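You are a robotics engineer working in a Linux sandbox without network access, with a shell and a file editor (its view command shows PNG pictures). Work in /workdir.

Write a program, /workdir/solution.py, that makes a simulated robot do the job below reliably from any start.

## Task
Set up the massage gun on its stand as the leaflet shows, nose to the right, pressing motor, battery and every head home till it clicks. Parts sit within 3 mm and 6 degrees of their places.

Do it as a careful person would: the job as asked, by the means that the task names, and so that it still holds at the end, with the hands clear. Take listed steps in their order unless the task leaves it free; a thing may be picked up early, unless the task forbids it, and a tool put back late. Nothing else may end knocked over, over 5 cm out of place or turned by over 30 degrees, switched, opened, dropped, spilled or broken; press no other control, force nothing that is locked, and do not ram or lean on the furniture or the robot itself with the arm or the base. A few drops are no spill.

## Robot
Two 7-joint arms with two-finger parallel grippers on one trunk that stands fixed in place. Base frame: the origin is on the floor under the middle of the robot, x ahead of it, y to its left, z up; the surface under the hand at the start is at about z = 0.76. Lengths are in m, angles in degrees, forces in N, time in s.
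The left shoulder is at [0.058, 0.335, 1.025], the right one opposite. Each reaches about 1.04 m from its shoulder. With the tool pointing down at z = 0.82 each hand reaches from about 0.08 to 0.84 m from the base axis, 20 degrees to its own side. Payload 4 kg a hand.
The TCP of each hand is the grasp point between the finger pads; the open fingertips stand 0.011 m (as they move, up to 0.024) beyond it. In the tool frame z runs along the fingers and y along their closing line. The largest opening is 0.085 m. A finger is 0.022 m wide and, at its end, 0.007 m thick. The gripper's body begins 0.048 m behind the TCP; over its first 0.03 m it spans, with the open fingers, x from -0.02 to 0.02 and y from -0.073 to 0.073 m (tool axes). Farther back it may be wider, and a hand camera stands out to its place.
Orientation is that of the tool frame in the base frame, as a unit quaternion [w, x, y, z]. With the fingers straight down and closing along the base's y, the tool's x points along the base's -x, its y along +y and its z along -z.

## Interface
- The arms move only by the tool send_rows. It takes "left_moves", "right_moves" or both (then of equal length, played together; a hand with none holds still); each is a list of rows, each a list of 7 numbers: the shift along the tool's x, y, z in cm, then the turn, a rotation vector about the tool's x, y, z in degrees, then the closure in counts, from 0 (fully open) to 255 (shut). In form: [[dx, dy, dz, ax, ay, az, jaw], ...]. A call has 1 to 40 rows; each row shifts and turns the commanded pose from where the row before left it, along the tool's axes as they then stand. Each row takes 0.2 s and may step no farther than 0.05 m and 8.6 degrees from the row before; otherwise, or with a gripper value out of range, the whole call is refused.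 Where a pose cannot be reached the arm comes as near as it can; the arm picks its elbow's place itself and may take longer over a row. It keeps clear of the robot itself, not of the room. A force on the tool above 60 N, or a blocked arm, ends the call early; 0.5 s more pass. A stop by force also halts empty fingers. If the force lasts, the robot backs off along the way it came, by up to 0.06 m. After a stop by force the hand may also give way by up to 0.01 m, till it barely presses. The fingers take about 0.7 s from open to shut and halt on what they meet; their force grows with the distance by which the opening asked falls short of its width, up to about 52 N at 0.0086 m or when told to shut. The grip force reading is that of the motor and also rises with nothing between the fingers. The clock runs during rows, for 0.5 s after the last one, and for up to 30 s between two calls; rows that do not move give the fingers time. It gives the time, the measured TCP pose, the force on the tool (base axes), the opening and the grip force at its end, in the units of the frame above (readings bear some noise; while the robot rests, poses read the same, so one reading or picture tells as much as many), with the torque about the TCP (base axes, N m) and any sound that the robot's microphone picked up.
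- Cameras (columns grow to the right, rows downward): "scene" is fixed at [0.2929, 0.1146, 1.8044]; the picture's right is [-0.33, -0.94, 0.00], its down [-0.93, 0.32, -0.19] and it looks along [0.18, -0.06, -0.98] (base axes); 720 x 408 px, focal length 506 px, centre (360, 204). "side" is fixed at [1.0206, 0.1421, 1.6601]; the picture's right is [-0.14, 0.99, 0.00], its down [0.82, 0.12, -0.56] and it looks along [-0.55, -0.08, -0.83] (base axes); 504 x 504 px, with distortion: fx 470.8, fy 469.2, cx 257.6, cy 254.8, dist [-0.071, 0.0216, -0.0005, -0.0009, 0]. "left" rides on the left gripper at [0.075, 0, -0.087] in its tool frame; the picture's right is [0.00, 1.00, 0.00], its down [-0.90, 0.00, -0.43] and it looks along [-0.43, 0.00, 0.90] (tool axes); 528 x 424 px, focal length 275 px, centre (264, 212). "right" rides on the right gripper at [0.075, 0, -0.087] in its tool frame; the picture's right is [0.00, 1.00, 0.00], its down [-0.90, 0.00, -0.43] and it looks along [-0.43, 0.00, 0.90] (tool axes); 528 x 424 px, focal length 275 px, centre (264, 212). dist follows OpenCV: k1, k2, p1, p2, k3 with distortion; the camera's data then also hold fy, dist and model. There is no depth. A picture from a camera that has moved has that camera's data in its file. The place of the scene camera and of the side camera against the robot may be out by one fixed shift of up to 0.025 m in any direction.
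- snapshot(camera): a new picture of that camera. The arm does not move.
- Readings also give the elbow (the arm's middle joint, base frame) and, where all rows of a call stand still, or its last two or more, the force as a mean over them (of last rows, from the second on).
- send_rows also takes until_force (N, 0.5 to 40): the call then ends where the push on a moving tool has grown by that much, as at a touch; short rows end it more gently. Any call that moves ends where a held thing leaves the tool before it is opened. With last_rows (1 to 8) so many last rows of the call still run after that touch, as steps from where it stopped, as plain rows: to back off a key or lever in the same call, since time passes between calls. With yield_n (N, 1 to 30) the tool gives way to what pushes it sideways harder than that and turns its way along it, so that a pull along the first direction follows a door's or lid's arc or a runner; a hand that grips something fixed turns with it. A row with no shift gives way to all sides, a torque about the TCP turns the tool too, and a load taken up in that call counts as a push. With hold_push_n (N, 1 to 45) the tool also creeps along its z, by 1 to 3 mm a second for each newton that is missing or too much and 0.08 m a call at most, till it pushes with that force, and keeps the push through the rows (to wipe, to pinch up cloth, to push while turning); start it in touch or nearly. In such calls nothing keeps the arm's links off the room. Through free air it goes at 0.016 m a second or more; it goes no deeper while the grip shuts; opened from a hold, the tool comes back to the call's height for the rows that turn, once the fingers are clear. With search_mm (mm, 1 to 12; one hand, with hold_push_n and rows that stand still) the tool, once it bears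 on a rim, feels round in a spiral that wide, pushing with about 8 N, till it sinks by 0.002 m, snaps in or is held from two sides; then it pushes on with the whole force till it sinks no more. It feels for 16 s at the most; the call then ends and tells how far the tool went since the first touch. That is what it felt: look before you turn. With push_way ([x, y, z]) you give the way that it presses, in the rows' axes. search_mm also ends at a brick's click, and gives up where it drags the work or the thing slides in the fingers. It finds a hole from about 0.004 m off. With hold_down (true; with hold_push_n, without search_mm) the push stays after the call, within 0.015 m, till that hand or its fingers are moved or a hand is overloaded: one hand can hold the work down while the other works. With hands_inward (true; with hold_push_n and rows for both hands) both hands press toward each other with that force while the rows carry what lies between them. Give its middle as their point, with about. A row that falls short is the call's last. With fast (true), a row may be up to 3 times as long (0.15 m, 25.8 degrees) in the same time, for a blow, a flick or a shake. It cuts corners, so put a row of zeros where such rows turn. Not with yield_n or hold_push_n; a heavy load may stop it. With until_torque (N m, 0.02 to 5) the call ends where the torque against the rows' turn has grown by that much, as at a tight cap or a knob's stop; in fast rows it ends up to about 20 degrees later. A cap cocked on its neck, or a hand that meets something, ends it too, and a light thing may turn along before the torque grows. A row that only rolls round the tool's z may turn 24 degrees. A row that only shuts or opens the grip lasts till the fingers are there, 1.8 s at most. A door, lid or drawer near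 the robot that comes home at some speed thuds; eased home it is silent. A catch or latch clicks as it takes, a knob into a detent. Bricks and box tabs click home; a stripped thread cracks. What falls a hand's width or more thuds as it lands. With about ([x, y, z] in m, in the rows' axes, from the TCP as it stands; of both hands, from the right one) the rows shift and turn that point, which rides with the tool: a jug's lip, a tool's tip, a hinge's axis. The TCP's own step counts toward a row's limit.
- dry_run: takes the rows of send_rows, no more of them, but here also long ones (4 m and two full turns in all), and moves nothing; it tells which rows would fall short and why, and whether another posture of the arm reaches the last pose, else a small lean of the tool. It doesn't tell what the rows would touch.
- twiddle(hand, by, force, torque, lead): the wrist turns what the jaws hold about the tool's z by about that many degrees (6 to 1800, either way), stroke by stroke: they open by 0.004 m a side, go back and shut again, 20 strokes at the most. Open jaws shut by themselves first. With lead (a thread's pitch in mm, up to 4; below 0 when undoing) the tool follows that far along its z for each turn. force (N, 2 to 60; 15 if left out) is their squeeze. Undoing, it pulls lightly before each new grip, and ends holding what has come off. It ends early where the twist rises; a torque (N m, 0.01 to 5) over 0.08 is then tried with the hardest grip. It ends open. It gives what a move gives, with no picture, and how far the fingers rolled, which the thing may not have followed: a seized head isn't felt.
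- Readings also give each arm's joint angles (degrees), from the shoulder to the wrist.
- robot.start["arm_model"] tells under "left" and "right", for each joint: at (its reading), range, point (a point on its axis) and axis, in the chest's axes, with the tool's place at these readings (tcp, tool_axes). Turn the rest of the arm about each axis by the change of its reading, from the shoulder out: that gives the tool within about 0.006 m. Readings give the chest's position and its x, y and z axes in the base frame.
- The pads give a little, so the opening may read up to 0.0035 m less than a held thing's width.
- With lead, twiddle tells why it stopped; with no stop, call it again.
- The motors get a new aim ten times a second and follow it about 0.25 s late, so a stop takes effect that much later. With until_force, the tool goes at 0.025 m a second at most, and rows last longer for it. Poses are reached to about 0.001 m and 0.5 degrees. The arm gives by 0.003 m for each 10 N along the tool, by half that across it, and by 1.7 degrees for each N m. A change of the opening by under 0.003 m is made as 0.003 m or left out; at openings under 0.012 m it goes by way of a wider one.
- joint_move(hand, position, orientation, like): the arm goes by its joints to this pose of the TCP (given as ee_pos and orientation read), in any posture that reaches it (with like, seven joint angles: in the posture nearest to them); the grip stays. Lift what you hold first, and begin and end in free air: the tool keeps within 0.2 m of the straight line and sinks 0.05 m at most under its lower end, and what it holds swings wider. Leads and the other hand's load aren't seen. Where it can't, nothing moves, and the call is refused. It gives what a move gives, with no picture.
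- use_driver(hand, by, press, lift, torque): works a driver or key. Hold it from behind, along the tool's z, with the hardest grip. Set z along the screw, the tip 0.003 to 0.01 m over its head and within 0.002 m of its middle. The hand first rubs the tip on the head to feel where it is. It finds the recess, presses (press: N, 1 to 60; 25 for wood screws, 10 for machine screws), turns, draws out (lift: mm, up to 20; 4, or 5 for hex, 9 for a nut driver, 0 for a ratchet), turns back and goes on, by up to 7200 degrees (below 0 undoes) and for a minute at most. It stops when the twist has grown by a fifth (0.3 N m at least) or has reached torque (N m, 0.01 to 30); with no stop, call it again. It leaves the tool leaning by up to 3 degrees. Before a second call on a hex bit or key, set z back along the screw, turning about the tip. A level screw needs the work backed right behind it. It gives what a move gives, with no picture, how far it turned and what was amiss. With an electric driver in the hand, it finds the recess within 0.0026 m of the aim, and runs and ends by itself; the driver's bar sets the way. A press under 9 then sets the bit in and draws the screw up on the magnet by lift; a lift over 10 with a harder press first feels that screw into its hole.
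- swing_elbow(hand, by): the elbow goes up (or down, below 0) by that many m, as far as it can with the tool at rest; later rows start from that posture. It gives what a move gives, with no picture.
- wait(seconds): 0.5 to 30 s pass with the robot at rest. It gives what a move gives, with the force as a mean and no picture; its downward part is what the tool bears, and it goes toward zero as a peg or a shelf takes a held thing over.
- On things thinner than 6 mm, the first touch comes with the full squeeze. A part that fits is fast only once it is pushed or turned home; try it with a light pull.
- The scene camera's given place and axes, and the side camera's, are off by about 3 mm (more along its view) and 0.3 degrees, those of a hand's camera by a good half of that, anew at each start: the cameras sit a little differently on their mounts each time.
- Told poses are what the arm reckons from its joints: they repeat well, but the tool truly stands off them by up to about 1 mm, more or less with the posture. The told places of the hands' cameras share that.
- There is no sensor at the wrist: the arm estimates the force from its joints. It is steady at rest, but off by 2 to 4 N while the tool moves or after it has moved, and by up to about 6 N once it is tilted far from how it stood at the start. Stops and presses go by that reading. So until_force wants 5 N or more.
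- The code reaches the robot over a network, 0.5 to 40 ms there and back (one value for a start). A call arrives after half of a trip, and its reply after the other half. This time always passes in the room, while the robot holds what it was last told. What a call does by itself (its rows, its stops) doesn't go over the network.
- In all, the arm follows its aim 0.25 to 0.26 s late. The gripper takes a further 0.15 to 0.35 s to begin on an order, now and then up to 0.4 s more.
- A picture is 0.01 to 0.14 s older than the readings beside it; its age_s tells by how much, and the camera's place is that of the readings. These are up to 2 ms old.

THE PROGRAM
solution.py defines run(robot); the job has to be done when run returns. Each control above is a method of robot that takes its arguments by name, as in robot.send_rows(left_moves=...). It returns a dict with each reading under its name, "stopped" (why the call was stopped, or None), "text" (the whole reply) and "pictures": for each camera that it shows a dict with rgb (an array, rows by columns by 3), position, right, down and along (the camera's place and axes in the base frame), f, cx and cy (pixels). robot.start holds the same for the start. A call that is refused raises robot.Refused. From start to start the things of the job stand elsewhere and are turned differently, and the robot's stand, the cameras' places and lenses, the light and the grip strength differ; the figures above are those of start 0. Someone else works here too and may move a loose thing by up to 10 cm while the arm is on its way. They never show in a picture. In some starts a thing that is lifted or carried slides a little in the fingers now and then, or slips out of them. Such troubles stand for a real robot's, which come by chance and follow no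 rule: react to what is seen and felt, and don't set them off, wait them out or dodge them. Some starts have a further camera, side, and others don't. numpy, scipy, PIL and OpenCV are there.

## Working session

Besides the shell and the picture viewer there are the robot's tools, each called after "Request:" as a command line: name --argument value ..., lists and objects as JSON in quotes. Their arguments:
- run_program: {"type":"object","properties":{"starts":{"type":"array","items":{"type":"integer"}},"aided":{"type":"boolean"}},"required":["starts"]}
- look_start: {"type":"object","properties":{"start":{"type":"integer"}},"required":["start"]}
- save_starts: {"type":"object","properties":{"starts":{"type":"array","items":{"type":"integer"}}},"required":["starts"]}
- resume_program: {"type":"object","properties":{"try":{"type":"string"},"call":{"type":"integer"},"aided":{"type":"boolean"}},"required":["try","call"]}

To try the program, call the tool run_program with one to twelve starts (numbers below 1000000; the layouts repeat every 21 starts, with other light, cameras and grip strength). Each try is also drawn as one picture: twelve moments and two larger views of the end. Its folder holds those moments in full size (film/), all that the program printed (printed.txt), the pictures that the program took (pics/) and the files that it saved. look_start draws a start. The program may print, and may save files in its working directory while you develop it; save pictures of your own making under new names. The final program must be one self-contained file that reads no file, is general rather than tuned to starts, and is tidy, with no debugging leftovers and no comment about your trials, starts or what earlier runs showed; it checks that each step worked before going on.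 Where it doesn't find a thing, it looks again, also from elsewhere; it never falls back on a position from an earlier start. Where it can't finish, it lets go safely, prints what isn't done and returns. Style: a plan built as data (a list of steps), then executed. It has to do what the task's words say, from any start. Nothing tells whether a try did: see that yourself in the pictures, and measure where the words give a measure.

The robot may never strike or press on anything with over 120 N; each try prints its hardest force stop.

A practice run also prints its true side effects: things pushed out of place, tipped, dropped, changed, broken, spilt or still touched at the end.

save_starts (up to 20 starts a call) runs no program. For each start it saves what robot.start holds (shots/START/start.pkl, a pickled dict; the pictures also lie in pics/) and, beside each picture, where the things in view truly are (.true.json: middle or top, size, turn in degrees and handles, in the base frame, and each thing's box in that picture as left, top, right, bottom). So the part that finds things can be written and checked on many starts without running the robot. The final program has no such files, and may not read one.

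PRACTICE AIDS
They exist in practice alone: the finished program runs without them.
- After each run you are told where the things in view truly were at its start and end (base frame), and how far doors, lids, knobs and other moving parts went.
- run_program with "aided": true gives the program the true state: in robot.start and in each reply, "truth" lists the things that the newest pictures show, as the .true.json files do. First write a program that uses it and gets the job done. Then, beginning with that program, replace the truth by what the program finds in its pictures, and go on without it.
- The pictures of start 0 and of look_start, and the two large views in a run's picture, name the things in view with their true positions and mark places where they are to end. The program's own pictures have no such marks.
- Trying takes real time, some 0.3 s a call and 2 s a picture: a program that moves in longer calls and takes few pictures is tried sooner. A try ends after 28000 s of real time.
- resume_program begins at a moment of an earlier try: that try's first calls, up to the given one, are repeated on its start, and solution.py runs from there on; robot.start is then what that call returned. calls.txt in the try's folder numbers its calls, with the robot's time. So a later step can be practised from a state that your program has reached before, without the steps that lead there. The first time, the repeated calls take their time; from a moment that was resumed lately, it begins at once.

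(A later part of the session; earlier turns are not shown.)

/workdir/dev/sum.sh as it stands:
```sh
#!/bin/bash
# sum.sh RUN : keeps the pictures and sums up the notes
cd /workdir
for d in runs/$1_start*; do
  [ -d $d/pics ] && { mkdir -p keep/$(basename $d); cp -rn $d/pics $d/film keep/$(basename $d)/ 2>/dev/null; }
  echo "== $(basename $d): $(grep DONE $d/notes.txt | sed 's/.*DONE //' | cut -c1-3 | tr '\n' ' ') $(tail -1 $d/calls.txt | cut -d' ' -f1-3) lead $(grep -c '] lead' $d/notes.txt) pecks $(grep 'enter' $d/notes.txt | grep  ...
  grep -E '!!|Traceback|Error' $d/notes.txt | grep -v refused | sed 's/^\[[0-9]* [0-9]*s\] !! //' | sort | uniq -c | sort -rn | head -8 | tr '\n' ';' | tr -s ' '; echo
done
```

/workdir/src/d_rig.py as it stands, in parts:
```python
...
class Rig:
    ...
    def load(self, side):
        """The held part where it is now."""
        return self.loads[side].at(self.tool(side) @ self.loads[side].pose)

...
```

Request:
run_program --starts '[21,23,25,27,29,31,32,33,34,26]' --aided true

```text
start 21: the program ran to its end; ended at 1207 s after 809 calls; force stops 0; side effects: none; picture: runs/028_start21/film.png
truly, at the start (base frame, m): gun stand middle [0.552, 0.041, 0.79], turned -91.0 degrees; gun handle middle [0.496, -0.168, 0.836], turned -91.0 degrees; gun motor middle [0.502, 0.301, 0.819], turned -91.0 degrees; spare battery middle [0.652, -0.242, 0.793], turned 103.0 degrees; flat head middle [0.61, -0.186, 0.789], turned -60.0 degrees; bullet head middle [0.573, -0.249, 0.817], turned -1.0 degrees; fork head middle [0.529, -0.255, 0.785], turned -1.0 degrees; wedge head middle [0.58, 0.331, 0.814], turned -1.0 degrees; thumb head middle [0.654, 0.25, 0.814], turned -1.0 degrees; cushion head middle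 [0.579, 0.251, 0.812], turned -1.0 degrees; ball head middle [0.655, 0.33, 0.818], turned -1.0 degrees; grey latch tongue middle [0.723, -0.124, 0.904], turned to 0.0 degrees (shut 0.0, open 20.0); A-marked box front latch middle [0.733, -0.124, 0.911], turned to 165.0 degrees (shut 0.0, open 165.0); drying board middle [0.576, 0.041, 0.779], turned -91.0 degrees
truly, at the end (base frame, m): gun stand middle [0.552, 0.041, 0.79], turned -91.0 degrees; gun handle middle [0.589, 0.081, 0.842], turned -66.0 degrees; gun motor middle [0.589, 0.078, 0.925], turned -90.0 degrees; spare battery middle [0.586, -0.064, 0.817], turned 152.0 degrees; flat head middle [0.52, 0.167, 0.816], turned -26.0 degrees; bullet head middle [0.519, 0.116, 0.825], turned 62.0 degrees; fork head middle [0.518, 0.067, 0.824], turned 89.0 degrees; wedge head middle [0.518, 0.017, 0.822], turned -91.0 degrees; thumb head middle [0.517, -0.033, 0.822], turned 91.0 degrees; cushion head middle [0.516, -0.083, 0.82], turned -39.0 degrees; ball head middle [0.588, -0.019, 0.932], turned 179.0 degrees; red gym shorts middle [0.602, 0.516, 0.79], its own corners (two of the hem, then the upper outer ends) [[0.558, 0.403, 0.785], [0.531, 0.518, 0.761], [0.678, 0.552, 0.762], [0.578, 0.382, 0.767]], the middle of its top edge [0.725, 0.481, 0.776], 19% lying open
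truly, parts that move: grey latch tongue turns from 0 (shut) to 20 (open) degrees: 0 at the start, 0 to 0 on the way, 0 at the end; A-marked box front latch turns from 0 (shut) to 165 (open) degrees: 165 at the start, 165 to 165 on the way, 165 at the end; kitchen scale tare button slides from 0 (shut) to 2 (open) mm: -0 at the start, -0 to -0 on the way, -0 at the end

start 23: the program ran to its end; ended at 1082 s after 742 calls; force stops 0; side effects: none; picture: runs/028_start23/film.png
truly, at the start (base frame, m): gun stand middle [0.556, -0.028, 0.79], turned -98.0 degrees; gun handle middle [0.519, -0.224, 0.836], turned -89.0 degrees; gun motor middle [0.513, 0.245, 0.819], turned -89.0 degrees; spare battery middle [0.686, -0.334, 0.793], turned -119.0 degrees; flat head middle [0.597, -0.223, 0.808], turned 1.0 degrees; bullet head middle [0.598, -0.303, 0.817], turned 1.0 degrees; fork head middle [0.474, -0.335, 0.777], turned -179.0 degrees; wedge head middle [0.59, 0.277, 0.814], turned 1.0 degrees; thumb head middle [0.666, 0.198, 0.814], turned 1.0 degrees; cushion head middle [0.591, 0.197, 0.812], turned 1.0 degrees; ball head middle [0.665, 0.278, 0.818], turned 1.0 degrees; grey latch tongue middle [0.723, -0.173, 0.904], turned to 0.0 degrees (shut 0.0, open 20.0); A-marked box front latch middle [0.733, -0.173, 0.911], turned to 165.0 degrees (shut 0.0, open 165.0); drying board middle [0.594, -0.013, 0.779], turned -89.0 degrees; red gym shorts middle [0.602, 0.466, 0.79], its own corners (two of the hem, then the upper outer ends) [[0.558, 0.354, 0.785], [0.531, 0.468, 0.761], [0.678, 0.502, 0.762], [0.578, 0.332, 0.767]], the middle of its top edge [0.725, 0.432, 0.776], 19% lying open
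truly, at the end (base frame, m): gun stand middle [0.557, -0.027, 0.79], turned -98.0 degrees; gun handle middle [0.598, 0.007, 0.842], turned -74.0 degrees; gun motor middle [0.598, 0.004, 0.925], turned -97.0 degrees; spare battery middle [0.577, -0.137, 0.816], turned 173.0 degrees; flat head middle [0.542, 0.102, 0.816], turned 3.0 degrees; bullet head middle [0.534, 0.052, 0.825], turned 55.0 degrees; fork head middle [0.527, 0.002, 0.824], turned 82.0 degrees; wedge head middle [0.519, -0.047, 0.822], turned -98.0 degrees; thumb head middle [0.512, -0.096, 0.822], turned 79.0 degrees; cushion head middle [0.505, -0.146, 0.82], turned -26.0 degrees; ball head middle [0.585, -0.092, 0.932], turned 172.0 degrees; red gym shorts middle [0.602, 0.466, 0.79], its own corners (two of the hem, then the upper outer ends) [[0.558, 0.354, 0.785], [0.531, 0.468, 0.761], [0.678, 0.502, 0.762], [0.578, 0.332, 0.767]], the middle of its top edge [0.725, 0.432, 0.776], 19% lying open
truly, parts that move: grey latch tongue turns from 0 (shut) to 20 (open) degrees: 0 at the start, 0 to 0 on the way, 0 at the end; A-marked box front latch turns from 0 (shut) to 165 (open) degrees: 165 at the start, 165 to 165 on the way, 165 at the end; kitchen scale tare button slides from 0 (shut) to 2 (open) mm: -0 at the start, -0 to -0 on the way, -0 at the end; grey latch tongue turns from 0 (shut) to 20 (open) degrees: 0 at the start, 0 to 0 on the way, 0 at the end; grey latch tongue turns from 0 (shut) to 20 (open) degrees: 0 at the start, 0 to 0 on the way, 0 at the end; collar grip turns from 0 (shut) to 40 (open) degrees: -0 at the start, -0 to -0 on the way, -0 at the end

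start 25: the program ran to its end; ended at 1165 s after 774 calls; force stops 0; side effects: none; picture: runs/028_start25/film.png
truly, at the start (base frame, m): gun stand middle [0.61, -0.052, 0.79], turned -88.0 degrees; gun handle middle [0.544, -0.278, 0.836], turned -92.0 degrees; gun motor middle [0.546, 0.205, 0.819], turned -88.0 degrees; spare battery middle [0.874, -0.32, 0.779], turned -170.0 degrees; flat head middle [0.644, -0.261, 0.808], turned 2.0 degrees; bullet head middle [0.7, -0.272, 0.786], turned 48.0 degrees; fork head middle [0.567, -0.344, 0.815], turned 2.0 degrees; wedge head middle [0.623, 0.239, 0.814], turned 2.0 degrees; thumb head middle [0.701, 0.162, 0.814], turned 2.0 degrees; cushion head middle [0.626, 0.159, 0.812], turned 2.0 degrees; ball head middle [0.697, 0.242, 0.818], turned 2.0 degrees; grey latch tongue middle [0.77, -0.204, 0.904], turned to 0.0 degrees (shut 0.0, open 20.0); A-marked box front latch middle [0.779, -0.203, 0.911], turned to 165.0 degrees (shut 0.0, open 165.0); red gym shorts middle [0.652, 0.466, 0.79], its own corners (two of the hem, then the upper outer ends) [[0.608, 0.353, 0.785], [0.581, 0.468, 0.761], [0.728, 0.502, 0.762], [0.628, 0.332, 0.767]], the middle of its top edge [0.775, 0.431, 0.776], 19% lying open; drying board middle [0.635, -0.051, 0.779], turned -88.0 degrees
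truly, at the end (base frame, m): gun stand middle [0.61, -0.052, 0.79], turned -88.0 degrees; gun handle middle [0.644, -0.011, 0.842], turned -60.0 degrees; gun motor middle [0.645, -0.014, 0.925], turned -88.0 degrees; spare battery middle [0.651, -0.155, 0.816], turned 11.0 degrees; flat head middle [0.571, 0.072, 0.816], turned 44.0 degrees; bullet head middle [0.573, 0.022, 0.825], turned -51.0 degrees; fork head middle [0.575, -0.028, 0.824], turned 93.0 degrees; wedge head middle [0.577, -0.078, 0.822], turned -87.0 degrees; thumb head middle [0.58, -0.128, 0.822], turned 93.0 degrees; cushion head middle [0.582, -0.178, 0.82], turned 9.0 degrees; ball head middle [0.648, -0.111, 0.932], turned -179.0 degrees; red gym shorts middle [0.652, 0.466, 0.79], its own corners (two of the hem, then the upper outer ends) [[0.608, 0.353, 0.785], [0.581, 0.468, 0.761], [0.728, 0.502, 0.762], [0.628, 0.332, 0.767]], the middle of its top edge [0.775, 0.431, 0.776], 19% lying open
truly, parts that move: grey latch tongue turns from 0 (shut) to 20 (open) degrees: 0 at the start, 0 to 0 on the way, 0 at the end; A-marked box front latch turns from 0 (shut) to 165 (open) degrees: 165 at the start, 165 to 165 on the way, 165 at the end; kitchen scale tare button slides from 0 (shut) to 2 (open) mm: -0 at the start, -0 to -0 on the way, -0 at the end; collar grip turns from 0 (shut) to 40 (open) degrees: -0 at the start, -0 to -0 on the way, -0 at the end; collar grip turns from 0 (shut) to 40 (open) degrees: -0 at the start, -0 to -0 on the way, -0 at the end; collar grip turns from 0 (shut) to 40 (open) degrees: -0 at the start, -0 to -0 on the way, -0 at the end; collar grip turns from 0 (shut) to 40 (open) degrees: -0 at the start, -0 to -0 on the way, -0 at the end

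start 27: the program ran to its end; ended at 1113 s after 739 calls; force stops 0; side effects: none; picture: runs/028_start27/film.png
truly, at the start (base frame, m): gun stand middle [0.658, -0.06, 0.79], turned -89.0 degrees; gun handle middle [0.616, -0.296, 0.836], turned -90.0 degrees; gun motor middle [0.598, 0.197, 0.819], turned -89.0 degrees; spare battery middle [0.81, -0.379, 0.79], turned -20.0 degrees; flat head middle [0.732, -0.263, 0.789], turned -35.0 degrees; bullet head middle [0.738, -0.312, 0.786], turned 136.0 degrees; fork head middle [0.647, -0.356, 0.785], turned 7.0 degrees; wedge head middle [0.675, 0.23, 0.814], turned 1.0 degrees; thumb head middle [0.752, 0.152, 0.814], turned 1.0 degrees; cushion head middle [0.677, 0.15, 0.812], turned 1.0 degrees; ball head middle [0.75, 0.232, 0.818], turned 1.0 degrees; grey latch tongue middle [0.823, -0.224, 0.904], turned to 0.0 degrees (shut 0.0, open 20.0); A-marked box front latch middle [0.833, -0.224, 0.911], turned to 165.0 degrees (shut 0.0, open 165.0); drying board middle [0.683, -0.06, 0.779], turned -89.0 degrees
truly, at the end (base frame, m): gun stand middle [0.658, -0.06, 0.79], turned -89.0 degrees; gun handle middle [0.693, -0.019, 0.842], turned -32.0 degrees; gun motor middle [0.693, -0.022, 0.925], turned -87.0 degrees; spare battery middle [0.696, -0.164, 0.816], turned 122.0 degrees; flat head middle [0.621, 0.064, 0.816], turned -145.0 degrees; bullet head middle [0.622, 0.014, 0.825], turned 162.0 degrees; fork head middle [0.623, -0.036, 0.824], turned 92.0 degrees; wedge head middle [0.625, -0.086, 0.822], turned -88.0 degrees; thumb head middle [0.626, -0.136, 0.822], turned 93.0 degrees; cushion head middle [0.627, -0.186, 0.82], turned -2.0 degrees; ball head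 middle [0.698, -0.119, 0.932], turned -178.0 degrees; red gym shorts middle [0.702, 0.416, 0.79], its own corners (two of the hem, then the upper outer ends) [[0.658, 0.303, 0.785], [0.631, 0.418, 0.761], [0.778, 0.452, 0.762], [0.678, 0.282, 0.767]], the middle of its top edge [0.825, 0.381, 0.776], 19% lying open
truly, parts that move: grey latch tongue turns from 0 (shut) to 20 (open) degrees: 0 at the start, 0 to 0 on the way, 0 at the end; A-marked box front latch turns from 0 (shut) to 165 (open) degrees: 165 at the start, 165 to 165 on the way, 165 at the end; kitchen scale tare button slides from 0 (shut) to 2 (open) mm: -0 at the start, -0 to -0 on the way, -0 at the end; collar grip turns from 0 (shut) to 40 (open) degrees: -0 at the start, -0 to -0 on the way, -0 at the end

start 29: the program ran to its end; ended at 1132 s after 779 calls; force stops 0; side effects: none; picture: runs/028_start29/film.png
truly, at the start (base frame, m): gun stand middle [0.666, 0.035, 0.79], turned -88.0 degrees; gun handle middle [0.595, -0.164, 0.836], turned -158.0 degrees; gun motor middle [0.606, 0.292, 0.819], turned -88.0 degrees; spare battery middle [0.917, -0.296, 0.779], turned 175.0 degrees; flat head middle [0.752, -0.157, 0.789], turned -5.0 degrees; bullet head middle [0.61, -0.396, 0.772], turned 68.0 degrees; fork head middle [0.619, -0.257, 0.815], turned 2.0 degrees; wedge head middle [0.683, 0.325, 0.814], turned 2.0 degrees; thumb head middle [0.76, 0.248, 0.814], turned 2.0 degrees; cushion head middle [0.685, 0.245, 0.812], turned 2.0 degrees; ball head middle [0.758, 0.328, 0.818], turned 2.0 degrees; drying board middle [0.691, 0.036, 0.779], turned -88.0 degrees; grey latch tongue middle [0.823, -0.123, 0.904], turned to 0.0 degrees (shut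 0.0, open 20.0); red gym shorts middle [0.702, 0.516, 0.79], its own corners (two of the hem, then the upper outer ends) [[0.658, 0.404, 0.785], [0.631, 0.518, 0.761], [0.778, 0.552, 0.762], [0.678, 0.382, 0.767]], the middle of its top edge [0.825, 0.482, 0.776], 19% lying open; A-marked box front latch middle [0.833, -0.123, 0.911], turned to 165.0 degrees (shut 0.0, open 165.0)
truly, at the end (base frame, m): gun stand middle [0.667, 0.035, 0.79], turned -88.0 degrees; gun handle middle [0.702, 0.076, 0.842], turned -136.0 degrees; gun motor middle [0.702, 0.073, 0.925], turned -88.0 degrees; spare battery middle [0.706, -0.069, 0.816], turned 173.0 degrees; flat head middle [0.631, 0.159, 0.817], turned -27.0 degrees; bullet head middle [0.631, 0.109, 0.825], turned 34.0 degrees; fork head middle [0.632, 0.059, 0.824], turned 91.0 degrees; wedge head middle [0.634, 0.009, 0.822], turned -88.0 degrees; thumb head middle [0.635, -0.041, 0.822], turned 92.0 degrees; cushion head middle [0.637, -0.091, 0.82], turned 2.0 degrees; ball head middle [0.706, -0.024, 0.932], turned 3.0 degrees; red gym shorts middle [0.702, 0.516, 0.79], its own corners (two of the hem, then the upper outer ends) [[0.658, 0.404, 0.785], [0.631, 0.518, 0.761], [0.778, 0.552, 0.762], [0.678, 0.382, 0.767]], the middle of its top edge [0.825, 0.482, 0.776], 19% lying open
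truly, parts that move: grey latch tongue turns from 0 (shut) to 20 (open) degrees: 0 at the start, 0 to 0 on the way, 0 at the end; A-marked box front latch turns from 0 (shut) to 165 (open) degrees: 165 at the start, 165 to 165 on the way, 165 at the end; kitchen scale tare button slides from 0 (shut) to 2 (open) mm: -0 at the start, -0 to -0 on the way, -0 at the end; collar grip turns from 0 (shut) to 40 (open) degrees: -0 at the start, -0 to -0 on the way, -0 at the end; collar grip turns from 0 (shut) to 40 (open) degrees: -0 at the start, -0 to -0 on the way, -0 at the end; collar grip turns from 0 (shut) to 40 (open) degrees: -0 at the start, -0 to -0 on the way, -0 at the end; collar grip turns from 0 (shut) to 40 (open) degrees: -0 at the start, -0 to -0 on the way, -0 at the end; collar grip turns from 0 (shut) to 40 (open) degrees: -0 at the start, -0 to -0 on the way, -0 at the end

start 31: the program ran to its end; ended at 1798 s after 1139 calls; force stops 0; side effects: none; picture: runs/028_start31/film.png
truly, at the start (base frame, m): gun stand middle [0.665, 0.087, 0.79], turned 106.0 degrees; gun handle middle [0.598, -0.117, 0.836], turned 10.0 degrees; gun motor middle [0.62, 0.335, 0.819], turned -90.0 degrees; spare battery middle [0.772, -0.206, 0.793], turned 85.0 degrees; flat head middle [0.732, -0.139, 0.789], turned -126.0 degrees; bullet head middle [0.654, -0.176, 0.786], turned 162.0 degrees; fork head middle [0.566, -0.213, 0.775], turned 158.0 degrees; wedge head middle [0.698, 0.366, 0.814], turned 0.0 degrees; thumb head middle [0.773, 0.286, 0.814], turned 0.0 degrees; cushion head middle [0.698, 0.286, 0.812], turned 0.0 degrees; ball head middle [0.773, 0.366, 0.818], turned 0.0 degrees; drying board middle [0.697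, 0.076, 0.779], turned -90.0 degrees; grey latch tongue middle [0.823, -0.074, 0.904], turned to 0.0 degrees (shut 0.0, open 20.0); A-marked box front latch middle [0.833, -0.074, 0.911], turned to 165.0 degrees (shut 0.0, open 165.0)
truly, at the end (base frame, m): gun stand middle [0.674, 0.084, 0.79], turned -95.0 degrees; gun handle middle [0.713, 0.121, 0.842], turned 47.0 degrees; gun motor middle [0.713, 0.118, 0.925], turned -94.0 degrees; spare battery middle [0.701, -0.024, 0.816], turned 163.0 degrees; flat head middle [0.651, 0.212, 0.816], turned -44.0 degrees; bullet head middle [0.647, 0.161, 0.825], turned 163.0 degrees; fork head middle [0.642, 0.112, 0.824], turned 85.0 degrees; wedge head middle [0.638, 0.062, 0.822], turned -94.0 degrees; thumb head middle [0.634, 0.012, 0.822], turned 83.0 degrees; cushion head middle [0.629, -0.038, 0.82], turned -36.0 degrees; ball head middle [0.706, 0.021, 0.932], turned -4.0 degrees; red gym shorts middle [0.702, 0.566, 0.79], its own corners (two of the hem, then the upper outer ends) [[0.658, 0.453, 0.785], [0.631, 0.568, 0.761], [0.778, 0.602, 0.762], [0.678, 0.432, 0.767]], the middle of its top edge [0.825, 0.531, 0.776], 19% lying open
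truly, parts that move: grey latch tongue turns from 0 (shut) to 20 (open) degrees: 0 at the start, 0 to 0 on the way, 0 at the end; A-marked box front latch turns from 0 (shut) to 165 (open) degrees: 165 at the start, 165 to 165 on the way, 165 at the end; kitchen scale tare button slides from 0 (shut) to 2 (open) mm: -0 at the start, -0 to -0 on the way, -0 at the end; collar grip turns from 0 (shut) to 40 (open) degrees: -0 at the start, -0 to -0 on the way, -0 at the end; collar grip turns from 0 (shut) to 40 (open) degrees: -0 at the start, -0 to -0 on the way, -0 at the end; collar grip turns from 0 (shut) to 40 (open) degrees: -0 at the start, -0 to -0 on the way, -0 at the end; collar grip turns from 0 (shut) to 40 (open) degrees: -0 at the start, -0 to -0 on the way, -0 at the end
Not done: check the set (out of place: ball).

start 32: the program ran to its end; ended at 1544 s after 987 calls; force stops 0; side effects: none; picture: runs/028_start32/film.png
truly, at the start (base frame, m): gun stand middle [0.65, -0.128, 0.79], turned 100.0 degrees; gun handle middle [0.567, -0.325, 0.836], turned -90.0 degrees; gun motor middle [0.567, 0.144, 0.819], turned -90.0 degrees; spare battery middle [0.74, -0.385, 0.793], turned -87.0 degrees; flat head middle [0.645, -0.325, 0.808], turned 0.0 degrees; bullet head middle [0.645, -0.405, 0.817], turned 0.0 degrees; fork head middle [0.565, -0.405, 0.815], turned 0.0 degrees; wedge head middle [0.645, 0.175, 0.814], turned 0.0 degrees; thumb head middle [0.72, 0.095, 0.814], turned 0.0 degrees; cushion head middle [0.645, 0.095, 0.812], turned 0.0 degrees; ball head middle [0.72, 0.175, 0.818], turned 0.0 degrees; drying board middle [0.645, -0.115, 0.779], turned -90.0 degrees
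truly, at the end (base frame, m): gun stand middle [0.627, -0.108, 0.79], turned -96.0 degrees; gun handle middle [0.668, -0.073, 0.842], turned -64.0 degrees; gun motor middle [0.667, -0.076, 0.925], turned -96.0 degrees; spare battery middle [0.652, -0.217, 0.816], turned 82.0 degrees; flat head middle [0.608, 0.02, 0.816], turned 27.0 degrees; bullet head middle [0.602, -0.03, 0.825], turned 55.0 degrees; fork head middle [0.596, -0.08, 0.824], turned 84.0 degrees; wedge head middle [0.591, -0.129, 0.822], turned -96.0 degrees; thumb head middle [0.585, -0.179, 0.822], turned 83.0 degrees; cushion head middle [0.58, -0.229, 0.82], turned 10.0 degrees; ball head middle [0.658, -0.173, 0.932], turned 174.0 degrees; red gym shorts middle [0.652, 0.366, 0.79], its own corners (two of the hem, then the upper outer ends) [[0.608, 0.253, 0.785], [0.581, 0.368, 0.761], [0.728, 0.402, 0.762], [0.628, 0.232, 0.767]], the middle of its top edge [0.775, 0.331, 0.776], 19% lying open
truly, parts that move: kitchen scale tare button slides from 0 (shut) to 2 (open) mm: -0 at the start, -0 to -0 on the way, -0 at the end; grey latch tongue turns from 0 (shut) to 20 (open) degrees: 0 at the start, 0 to 0 on the way, 0 at the end; A-marked box front latch turns from 0 (shut) to 165 (open) degrees: 165 at the start, 165 to 165 on the way, 165 at the end; collar grip turns from 0 (shut) to 40 (open) degrees: -0 at the start, -0 to -0 on the way, -0 at the end

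start 33: the program ran to its end; ended at 1028 s after 695 calls; force stops 0; side effects: none; picture: runs/028_start33/film.png
truly, at the start (base frame, m): gun stand middle [0.606, -0.007, 0.79], turned -91.0 degrees; gun handle middle [0.533, -0.246, 0.836], turned 33.0 degrees; gun motor middle [0.557, 0.253, 0.819], turned -91.0 degrees; spare battery middle [0.716, -0.335, 0.793], turned 61.0 degrees; flat head middle [0.684, -0.227, 0.788], turned 103.0 degrees; bullet head middle [0.627, -0.297, 0.817], turned -1.0 degrees; fork head middle [0.578, -0.339, 0.783], turned -22.0 degrees; wedge head middle [0.636, 0.282, 0.814], turned -1.0 degrees; thumb head middle [0.71, 0.201, 0.814], turned -1.0 degrees; cushion head middle [0.635, 0.202, 0.812], turned -1.0 degrees; ball head middle [0.711, 0.281, 0.818], turned -1.0 degrees; grey latch tongue middle [0.773, -0.174, 0.904], turned to 0.0 degrees (shut 0.0, open 20.0); A-marked box front latch middle [0.783, -0.174, 0.911], turned to 165.0 degrees (shut 0.0, open 165.0); drying board middle [0.631, -0.008, 0.779], turned -91.0 degrees
truly, at the end (base frame, m): gun stand middle [0.607, -0.007, 0.79], turned -91.0 degrees; gun handle middle [0.644, 0.032, 0.842], turned 18.0 degrees; gun motor middle [0.644, 0.029, 0.925], turned -90.0 degrees; spare battery middle [0.642, -0.112, 0.816], turned -143.0 degrees; flat head middle [0.576, 0.118, 0.816], turned 114.0 degrees; bullet head middle [0.575, 0.069, 0.825], turned 67.0 degrees; fork head middle [0.574, 0.019, 0.824], turned 89.0 degrees; wedge head middle [0.573, -0.031, 0.823], turned -91.0 degrees; thumb head middle [0.572, -0.081, 0.822], turned 92.0 degrees; cushion head middle [0.572, -0.131, 0.82], turned -26.0 degrees; ball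 head middle [0.643, -0.068, 0.932], turned 179.0 degrees; red gym shorts middle [0.652, 0.466, 0.79], its own corners (two of the hem, then the upper outer ends) [[0.608, 0.353, 0.785], [0.581, 0.468, 0.761], [0.728, 0.502, 0.762], [0.628, 0.332, 0.767]], the middle of its top edge [0.775, 0.431, 0.776], 19% lying open
truly, parts that move: grey latch tongue turns from 0 (shut) to 20 (open) degrees: 0 at the start, 0 to 0 on the way, 0 at the end; A-marked box front latch turns from 0 (shut) to 165 (open) degrees: 165 at the start, 165 to 165 on the way, 165 at the end; kitchen scale tare button slides from 0 (shut) to 2 (open) mm: -0 at the start, -0 to -0 on the way, -0 at the end

start 34: the program ran to its end; ended at 1144 s after 804 calls; force stops 0; side effects: none; picture: runs/028_start34/film.png
truly, at the start (base frame, m): gun stand middle [0.571, -0.114, 0.79], turned -90.0 degrees; gun handle middle [0.503, -0.304, 0.836], turned -17.0 degrees; gun motor middle [0.52, 0.145, 0.819], turned -90.0 degrees; spare battery middle [0.667, -0.364, 0.81], turned -90.0 degrees; flat head middle [0.596, -0.324, 0.808], turned 0.0 degrees; bullet head middle [0.579, -0.539, 0.772], turned 46.0 degrees; fork head middle [0.463, -0.367, 0.774], turned -81.0 degrees; wedge head middle [0.598, 0.176, 0.814], turned 0.0 degrees; thumb head middle [0.672, 0.096, 0.814], turned 0.0 degrees; cushion head middle [0.597, 0.096, 0.812], turned 0.0 degrees; ball head middle [0.673, 0.176, 0.818], turned 0.0 degrees; grey latch tongue middle [0.723, -0.274, 0.904], turned to 0.0 degrees (shut 0.0, open 20.0); A-marked box front latch middle [0.733, -0.274, 0.911], turned to 165.0 degrees (shut 0.0, open 165.0); drying board middle [0.596, -0.114, 0.779],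 turned -90.0 degrees; red gym shorts middle [0.602, 0.366, 0.79], its own corners (two of the hem, then the upper outer ends) [[0.558, 0.253, 0.785], [0.531, 0.368, 0.761], [0.678, 0.402, 0.762], [0.578, 0.232, 0.767]], the middle of its top edge [0.725, 0.331, 0.776], 19% lying open
truly, at the end (base frame, m): gun stand middle [0.572, -0.114, 0.79], turned -90.0 degrees; gun handle middle [0.608, -0.074, 0.842], turned 8.0 degrees; gun motor middle [0.608, -0.077, 0.925], turned -90.0 degrees; spare battery middle [0.608, -0.219, 0.816], turned -72.0 degrees; flat head middle [0.539, 0.011, 0.816], turned 64.0 degrees; bullet head middle [0.538, -0.039, 0.825], turned -56.0 degrees; fork head middle [0.538, -0.088, 0.824], turned 90.0 degrees; wedge head middle [0.538, -0.139, 0.822], turned -90.0 degrees; thumb head middle [0.538, -0.188, 0.822], turned 87.0 degrees; cushion head middle [0.538, -0.238, 0.82], turned 4.0 degrees; ball head middle [0.608, -0.175, 0.932], turned 180.0 degrees; red gym shorts middle [0.602, 0.366, 0.79], its own corners (two of the hem, then the upper outer ends) [[0.558, 0.253, 0.785], [0.531, 0.368, 0.761], [0.678, 0.402, 0.762], [0.578, 0.232, 0.767]], the middle of its top edge [0.725, 0.331, 0.776], 19% lying open; grey latch tongue middle [0.723, -0.274, 0.904], turned to 0.0 degrees (shut 0.0, open 20.0); A-marked box front latch middle [0.733, -0.274, 0.911], turned to 165.0 degrees (shut 0.0, open 165.0)
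truly, parts that move: grey latch tongue turns from 0 (shut) to 20 (open) degrees: 0 at the start, 0 to 0 on the way, 0 at the end; A-marked box front latch turns from 0 (shut) to 165 (open) degrees: 165 at the start, 165 to 165 on the way, 165 at the end; kitchen scale tare button slides from 0 (shut) to 2 (open) mm: -0 at the start, -0 to -0 on the way, -0 at the end

start 26: the program ran to its end; ended at 1282 s after 870 calls; force stops 0; side effects: none; picture: runs/028_start26/film.png
truly, at the start (base frame, m): gun stand middle [0.62, -0.015, 0.79], turned -90.0 degrees; gun handle middle [0.545, -0.211, 0.836], turned 39.0 degrees; gun motor middle [0.567, 0.244, 0.819], turned -90.0 degrees; spare battery middle [0.737, -0.273, 0.793], turned 88.0 degrees; flat head middle [0.686, -0.205, 0.789], turned 100.0 degrees; bullet head middle [0.645, -0.305, 0.817], turned 0.0 degrees; fork head middle [0.521, -0.286, 0.778], turned -21.0 degrees; wedge head middle [0.645, 0.275, 0.814], turned 0.0 degrees; thumb head middle [0.72, 0.195, 0.814], turned 0.0 degrees; cushion head middle [0.645, 0.195, 0.812], turned 0.0 degrees; ball head middle [0.72, 0.275, 0.818], turned 0.0 degrees
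truly, at the end (base frame, m): gun stand middle [0.62, -0.015, 0.79], turned -90.0 degrees; gun handle middle [0.657, 0.025, 0.842], turned 63.0 degrees; gun motor middle [0.657, 0.022, 0.925], turned -90.0 degrees; spare battery middle [0.657, -0.12, 0.816], turned 145.0 degrees; flat head middle [0.586, 0.11, 0.816], turned 36.0 degrees; bullet head middle [0.586, 0.06, 0.825], turned 72.0 degrees; fork head middle [0.586, 0.01, 0.824], turned -91.0 degrees; wedge head middle [0.587, -0.04, 0.822], turned -89.0 degrees; thumb head middle [0.587, -0.09, 0.822], turned 88.0 degrees; cushion head middle [0.587, -0.14, 0.82], turned -27.0 degrees; ball head middle [0.656, -0.075, 0.932], turned 178.0 degrees; red gym shorts middle [0.652, 0.466, 0.79], its own corners (two of the hem, then the upper outer ends) [[0.608, 0.354, 0.785], [0.581, 0.468, 0.761], [0.728, 0.502, 0.762], [0.628, 0.332, 0.767]], the middle of its top edge [0.775, 0.432, 0.776], 19% lying open
truly, parts that move: A-marked box front latch turns from 0 (shut) to 165 (open) degrees: 165 at the start, 165 to 165 on the way, 165 at the end; grey latch tongue turns from 0 (shut) to 20 (open) degrees: 0 at the start, 0 to 0 on the way, 0 at the end; kitchen scale tare button slides from 0 (shut) to 2 (open) mm: -0 at the start, -0 to -0 on the way, -0 at the end; collar grip turns from 0 (shut) to 40 (open) degrees: -0 at the start, -0 to -0 on the way, -0 at the end
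```

```bash
cd /workdir; dev/sum.sh 028; grep -h 'verify' runs/028_start*/notes.txt | cut -c1-260; grep 'swivel\|follow_stand' runs/028_start3[12]/notes.txt | cut -c1-170
```

```text
== 028_start21: bat han mot bal for wed thu cus bul fla  809 1206.8 s lead 0 pecks 0
 1 the right arm was stopped on its way;
== 028_start23: bat han mot bal for wed thu cus bul fla  742 1082.1 s lead 0 pecks 1

== 028_start25: bat han mot bal for wed thu cus bul fla  774 1165.3 s lead 0 pecks 0
 1 the battery has slipped out of the fingers; 1 no grasp gets at the battery;
== 028_start26: bat han mot bal for wed thu cus bul fla  870 1281.9 s lead 0 pecks 1
 1 the right arm was stopped on its way; 1 the fork can't be made out in the fingers;
== 028_start27: bat han mot bal for wed thu cus bul fla  739 1112.6 s lead 0 pecks 0

== 028_start29: bat han mot bal for wed thu cus bul fla  779 1132.3 s lead 0 pecks 1

== 028_start31: bat han mot bal for wed thu cus bul fla  1139 1797.7 s lead 0 pecks 1
 1 the wedge isn't where it was; 1 the ball has slid in the fingers; 1 out of place: ball;
== 028_start32: bat han mot bal for wed thu cus bul fla  987 1544.5 s lead 0 pecks 1

== 028_start33: bat han mot bal for wed thu cus bul fla  695 1027.8 s lead 0 pecks 0

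== 028_start34: bat han mot bal for wed thu cus bul fla  804 1144.0 s lead 0 pecks 1
 2 the handle has slid in the fingers; 1 the handle doesn't find its way in;
[804 1197s] verify battery:0.3mm 0.5deg handle:0.8mm 0.4deg motor:1.1mm 1.0deg ball:2.0mm 3.0deg fork:0.4mm 0.6deg wedge:0.6mm 1.1deg thumb:0.3mm 1.8deg cushion:0.5mm 0.2deg bullet:0.6mm 0.7deg flat:0.5mm 0.2deg
[737 1074s] verify battery:0.6mm 0.5deg handle:0.4mm 0.3deg motor:1.1mm 1.5deg ball:0.4mm 0.5deg fork:0.4mm 0.4deg wedge:0.9mm 1.2deg thumb:1.4mm 0.9deg cushion:0.6mm 0.6deg bullet:0.9mm 0.7deg flat:0.8mm 0.8deg
[769 1155s] verify battery:1.5mm 0.7deg handle:1.2mm 1.2deg motor:2.1mm 1.1deg ball:1.0mm 1.8deg fork:0.2mm 0.7deg wedge:0.4mm 0.6deg thumb:0.4mm 1.6deg cushion:0.5mm 0.3deg bullet:0.4mm 0.3deg flat:0.6mm 0.2deg
[866 1276s] verify battery:0.9mm 0.5deg handle:1.3mm 0.6deg motor:1.9mm 1.5deg ball:0.6mm 1.9deg fork:0.4mm 1.5deg wedge:1.2mm 0.9deg thumb:1.3mm 1.7deg cushion:1.2mm 2.1deg bullet:0.6mm 0.8deg flat:0.4mm 0.5deg
[733 1102s] verify battery:1.0mm 0.5deg handle:0.8mm 0.2deg motor:0.8mm 1.6deg ball:1.0mm 1.0deg fork:0.5mm 1.2deg wedge:1.3mm 1.9deg thumb:0.4mm 2.0deg cushion:1.0mm 0.4deg bullet:0.6mm 0.6deg flat:0.3mm 0.4deg
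[775 1126s] verify battery:0.2mm 0.3deg handle:0.9mm 0.4deg motor:0.9mm 1.2deg ball:0.8mm 0.2deg fork:0.4mm 0.6deg wedge:0.8mm 2.0deg thumb:0.7mm 2.2deg cushion:0.7mm 0.3deg bullet:0.8mm 0.4deg flat:1.7mm 1.5deg
[1136 1792s] verify battery:2.3mm 0.6deg handle:2.1mm 0.5deg motor:2.1mm 1.7deg ball:4.1mm 0.8deg fork:2.6mm 0.2deg wedge:2.9mm 1.5deg thumb:1.7mm 1.1deg cushion:1.7mm 1.0deg bullet:0.9mm 1.1deg flat:1.4mm 0.3deg
[979 1530s] verify battery:1.3mm 0.8deg handle:1.6mm 0.5deg motor:0.9mm 0.8deg ball:0.9mm 0.3deg fork:0.9mm 0.8deg wedge:1.1mm 0.6deg thumb:0.7mm 3.6deg cushion:0.4mm 0.5deg bullet:1.0mm 0.6deg flat:1.2mm 1.5deg
[690 1020s] verify battery:0.3mm 0.9deg handle:2.1mm 0.4deg motor:1.4mm 1.3deg ball:0.6mm 1.4deg fork:0.6mm 0.9deg wedge:0.9mm 3.1deg thumb:1.2mm 2.4deg cushion:0.5mm 0.7deg bullet:0.9mm 0.5deg flat:1.3mm 0.7deg
[798 1132s] verify battery:0.7mm 1.1deg handle:0.1mm 0.9deg motor:1.5mm 1.5deg ball:0.7mm 0.0deg fork:0.6mm 0.7deg wedge:0.5mm 1.5deg thumb:0.7mm 1.3deg cushion:0.6mm 0.5deg bullet:0.8mm 0.2deg flat:0.9mm 0.4deg
runs/028_start31/notes.txt:[86 174s] swivel to -178
runs/028_start31/notes.txt:[109 208s] follow_stand 9.5mm 5.2deg yaw 177.2 err[0.4 -2.2 0.0] t0/0 board err[0.9 1.6 -0.4] t0/0
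runs/028_start31/notes.txt:[134 263s] swivel to -133
runs/028_start31/notes.txt:[150 284s] follow_stand 9.4mm 5.0deg yaw -138.4 err[0.4 -1.1 -0.2] t0/0 board err[-0.5 -3.0 -0.3] t0/0
runs/028_start31/notes.txt:[179 347s] swivel to -93
runs/028_start31/notes.txt:[202 378s] follow_stand 12.5mm 4.5deg yaw -97.9 err[2.0 -0.9 0.2] t0/0 board err[0.7 -1.7 -0.4] t0/0
runs/028_start31/notes.txt:[225 430s] swivel to -93
runs/028_start31/notes.txt:[247 460s] follow_stand 4.3mm 2.3deg yaw -94.9 err[1.3 -1.2 0.2] t0/0 board err[0.7 -0.2 -0.5] t0/0
runs/028_start32/notes.txt:[78 155s] swivel to 177
runs/028_start32/notes.txt:[92 173s] follow_stand 12.9mm 3.3deg yaw 173.4 err[-0.4 -0.4 0.1] t0/0 board err[-0.0 1.5 -0.1] t0/0
runs/028_start32/notes.txt:[120 235s] swivel to -90
runs/028_start32/notes.txt:[198 351s] follow_stand 21.6mm 14.4deg yaw -104.4 err[0.9 -0.0 0.1] t0/0 board err[0.1 -0.6 -0.2] t0/0
runs/028_start32/notes.txt:[221 406s] swivel to -90
runs/028_start32/notes.txt:[244 438s] follow_stand 10.6mm 6.4deg yaw -96.4 err[1.0 -0.9 0.2] t0/0 board err[0.4 -0.1 -0.2] t0/0
runs/028_start32/notes.txt:[268 491s] swivel to -90
runs/028_start32/notes.txt:[286 521s] follow_stand 10.6mm 6.4deg yaw -96.4 err[1.1 -0.0 0.2] t0/0 board err[0.7 0.7 -0.2] t0/0
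runs/028_start32/notes.txt:[308 574s] swivel to -90
runs/028_start32/notes.txt:[324 595s] follow_stand 10.1mm 6.3deg yaw -96.4 err[0.8 -0.4 0.1] t0/0 board err[0.6 1.0 -0.3] t0/0
```

```bash
cd /workdir; grep -n -i 'ball\|steady\|!!' runs/028_start31/notes.txt | cut -c1-700 | head -50
```

```text
10:[35 48s] locate ball q0.61 err[-0.7 2.3 -0.0] t0/0
53:[479 802s] locate ball q0.68 err[-0.3 1.3 -0.3] t0/0
57:[479 802s] next_move ball DETOUR l2.7 p15 z44 w46+20
58:[491 822s] grasp ball w45.1/46 err[-0.6 2.1 -0.4] t0/0
61:[532 892s] locate ball q0.48 err[1.5 2.3 -2.7] t69/74
62:[532 892s] next_move ball direct r0.9 p45 z47 w46+20
63:[544 911s] grasp ball w43.7/46 err[1.8 3.0 -2.9] t69/74
64:[565 942s] measure ball n3 q0.56 host0.38 chg 5.2mm 18.6deg off[-15.4 7.0 62.2] 18.8deg err[0.3 0.5 -0.4] t107/106
65:[565 942s] !! the ball has slid in the fingers
66:[578 960s] measure ball n3 q0.65 host0.33 chg 1.0mm 0.8deg off[0.8 -0.1 59.7] 0.8deg err[-0.6 0.2 0.2] t91/90
67:[583 966s] measure ball n2 q0.60 host0.47 chg 0.8mm 1.2deg off[-0.5 0.4 26.4] 0.9deg err[-0.1 0.3 -0.1] t90/89
69:[591 976s] steady left
70:[593 980s] enter ball F2:6.5/[0.4 -0.1]/0.4 B[0.4 1.2 0.0] True
71:[601 987s] press ball F5:6.4/[0.6 -0.7]/0.6 B[0.8 0.5 0.1] | F8:6.4/[1.0 -0.6]/0.7 B[0.9 0.5 0.1] | F12:5.8/[1.4 -0.3]/0.8 B[1.2 0.5 0.1] | F15:4.8/[1.7 -0.9]/0.7 B[1.1 0.2 0.1] | F18:4.3/[2.0 -1.3]/0.9 B[1.0 0.1 0.1] | F18:2.1/[0.4 -3.3]/1.4 B[1.2 -0.7 0.1] | F21:0.1/[0.3 -3.8]/1.4 B[1.1 -1.5 0.2] click | F5:0.1/[0.3 -3.6]/1.2 B[1.3 -1.1 0.1] True
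72:[607 999s] install DONE ball
86:[694 1125s] !! the wedge isn't where it was
146:[1136 1792s] verify battery:2.3mm 0.6deg handle:2.1mm 0.5deg motor:2.1mm 1.7deg ball:4.1mm 0.8deg fork:2.6mm 0.2deg wedge:2.9mm 1.5deg thumb:1.7mm 1.1deg cushion:1.7mm 1.0deg bullet:0.9mm 1.1deg flat:1.4mm 0.3deg
147:[1139 1798s] !! out of place: ball
```

```bash
cd /workdir; cat > dev/ends.py <<'P'
# ends.py RUN... : true end offsets in the stand's frame (from the aided truth)
import sys,glob,pickle,numpy as np
for r in sys.argv[1:]:
  for d in sorted(glob.glob(f'/workdir/runs/{r}_start*')):
    T=pickle.load(open(d+'/log.pkl','rb'))['truth']
    N={n+' head':(-125+50*i,-35) for i,n in enumerate('flat bullet fork wedge thumb cushion'.split())};N['spare battery']=(105,35);N['gun stand']=(0,0)
    a=np.array([complex(*v) for v in N.values()]);b=np.array([complex(*T[n]['centre'][:2])*1000 for n in N])
    R=np.sum((b-b.mean())*np.conj(a-a.mean()));R/=abs(R)
    f=lambda n:(complex(*T[n]['centre'][:2])*1000-b.mean())/R+a.mean()
    y=np.degrees(np.angle(R))
    print(d.split('/')[-1],'yaw %.1f'%y,'res %.1f'%max(abs(f(n)-complex(*v)) for n,v in N.items()),*(f"{n.split()[k]} {np.round(f(n)-c,1)}" for n,k,c in (('gun handle',1,-40+35j),('gun motor',1,-37+35j),('ball head',0,60+35j))),
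      'nose %.1f'%(T['gun motor']['yaw']-y),'tilts',[T[n]['tilt'] for n in ('gun handle','gun motor','ball head')],[round((T[n+' head']['yaw']-y+90)%180-90,1) for n in ('fork','wedge','thumb')])
P
python3 dev/ends.py 020 026 028; grep -c steady runs/028_*/notes.txt
```

```text
020_start14 yaw -90.7 res 0.8 handle (-0.2-0.1j) motor (-0.2-0j) ball (-0.2+1.2j) nose 0.7 tilts [0, 0, 90] [np.float64(-0.3), np.float64(-0.3), np.float64(1.7)]
020_start17 yaw -91.2 res 1.3 handle (-0.3-0.1j) motor (-0.3-0j) ball (-0.3+2j) nose 1.2 tilts [0, 0, 90] [np.float64(0.2), np.float64(1.2), np.float64(-0.8)]
020_start18 yaw -92.0 res 0.8 handle (-0.4+0.8j) motor (-0.4+0.9j) ball (-0.3+1.3j) nose 1.0 tilts [0, 0, 90] [np.float64(-0.0), np.float64(1.0), np.float64(-0.0)]
026_start1 yaw -88.6 res 0.7 handle (-0.2+0.3j) motor (-0.2+0.2j) ball (-0.2+0.9j) nose 0.6 tilts [0, 0, 90] [np.float64(-0.4), np.float64(0.6), np.float64(1.6)]
026_start11 yaw -101.0 res 1.1 handle (0.3-0.1j) motor (0.2+0.5j) ball (0.1+0j) nose 0.0 tilts [0, 0, 90] [np.float64(-1.0), np.float64(1.0), np.float64(-1.0)]
026_start19 yaw -91.1 res 1.4 handle (-0.3-0.1j) motor (-0.3-0j) ball (0.7-0.2j) nose 0.1 tilts [0, 0, 90] [np.float64(0.1), np.float64(-0.9), np.float64(-0.9)]
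026_start20 yaw -92.8 res 1.4 handle (0.5+0.8j) motor (0.6-0.1j) ball (0.6+1.6j) nose 0.8 tilts [0, 0, 90] [np.float64(-1.2), np.float64(-0.2), np.float64(-0.2)]
026_start3 yaw -89.7 res 1.1 handle (0.2+0.3j) motor (0.2+0.3j) ball (0.2-0.3j) nose -0.3 tilts [0, 0, 90] [np.float64(-0.3), np.float64(-0.3), np.float64(-0.3)]
026_start6 yaw -88.5 res 1.0 handle (0.8-0j) motor (0.8-0.1j) ball (0.9+1.4j) nose 0.5 tilts [0, 0, 90] [np.float64(-0.5), np.float64(-0.5), np.float64(2.5)]
026_start7 yaw -90.2 res 0.8 handle (-0.1+0.3j) motor (-0.1+0.3j) ball (-0.1+0.7j) nose 0.2 tilts [0, 0, 90] [np.float64(0.2), np.float64(1.2), np.float64(2.2)]
026_start9 yaw -88.7 res 1.2 handle (-0.4-0.3j) motor (-0.4-0.4j) ball (-0.3+1.5j) nose 0.7 tilts [0, 0, 90] [np.float64(-0.3), np.float64(1.7), np.float64(-0.3)]
028_start21 yaw -90.9 res 0.9 handle (-0.3+0.6j) motor (-0.3+0.6j) ball (-0.3+1.1j) nose 0.9 tilts [0, 0, 90] [np.float64(-0.1), np.float64(-0.1), np.float64(1.9)]
028_start23 yaw -98.5 res 0.8 handle -0.2j motor 0.2j ball (-0.1+1.6j) nose 1.5 tilts [0, 0, 90] [np.float64(0.5), np.float64(0.5), np.float64(-2.5)]
028_start25 yaw -87.4 res 1.2 handle (1-0.4j) motor (1+0.5j) ball (1-0.8j) nose -0.6 tilts [0, 0, 90] [np.float64(0.4), np.float64(0.4), np.float64(0.4)]
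028_start26 yaw -89.7 res 1.3 handle (0.3+0.9j) motor (0.3+0.9j) ball (0.3-0.6j) nose -0.3 tilts [0, 0, 90] [np.float64(-1.3), np.float64(0.7), np.float64(-2.3)]
028_start27 yaw -88.6 res 0.8 handle (-0.2+0.2j) motor (-0.2+0.1j) ball (-0.1+2.7j) nose 1.6 tilts [0, 0, 90] [np.float64(0.6), np.float64(0.6), np.float64(1.6)]
028_start29 yaw -88.5 res 1.2 handle (-0.2-0.1j) motor (-0.2-0.2j) ball (-0.1+1.3j) nose 0.5 tilts [0, 0, 90] [np.float64(-0.5), np.float64(0.5), np.float64(0.5)]
028_start31 yaw -95.0 res 0.9 handle (-0.4-0.3j) motor (-0.4-0j) ball (-0.1+1.4j) nose 1.0 tilts [0, 0, 90] [np.float64(-0.0), np.float64(1.0), np.float64(-2.0)]
028_start32 yaw -96.4 res 1.4 handle (0.4+0.5j) motor (0.5-0.1j) ball (0.9+1.7j) nose 0.4 tilts [0, 0, 90] [np.float64(0.4), np.float64(0.4), np.float64(-0.6)]
028_start33 yaw -90.9 res 1.5 handle (0.7-0.1j) motor (0.7-0.1j) ball (0.7+0.5j) nose 0.9 tilts [0, 0, 90] [np.float64(-0.1), np.float64(-0.1), np.float64(2.9)]
028_start34 yaw -90.2 res 1.1 handle (0.2-0.1j) motor (0.2-0.1j) ball (1.2+0.1j) nose 0.2 tilts [0, 0, 90] [np.float64(0.2), np.float64(0.2), np.float64(-2.8)]
runs/028_start21/notes.txt:1
runs/028_start23/notes.txt:1
runs/028_start25/notes.txt:1
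runs/028_start26/notes.txt:1
runs/028_start27/notes.txt:1
runs/028_start29/notes.txt:1
runs/028_start31/notes.txt:1
runs/028_start32/notes.txt:1
runs/028_start33/notes.txt:1
runs/028_start34/notes.txt:1
```

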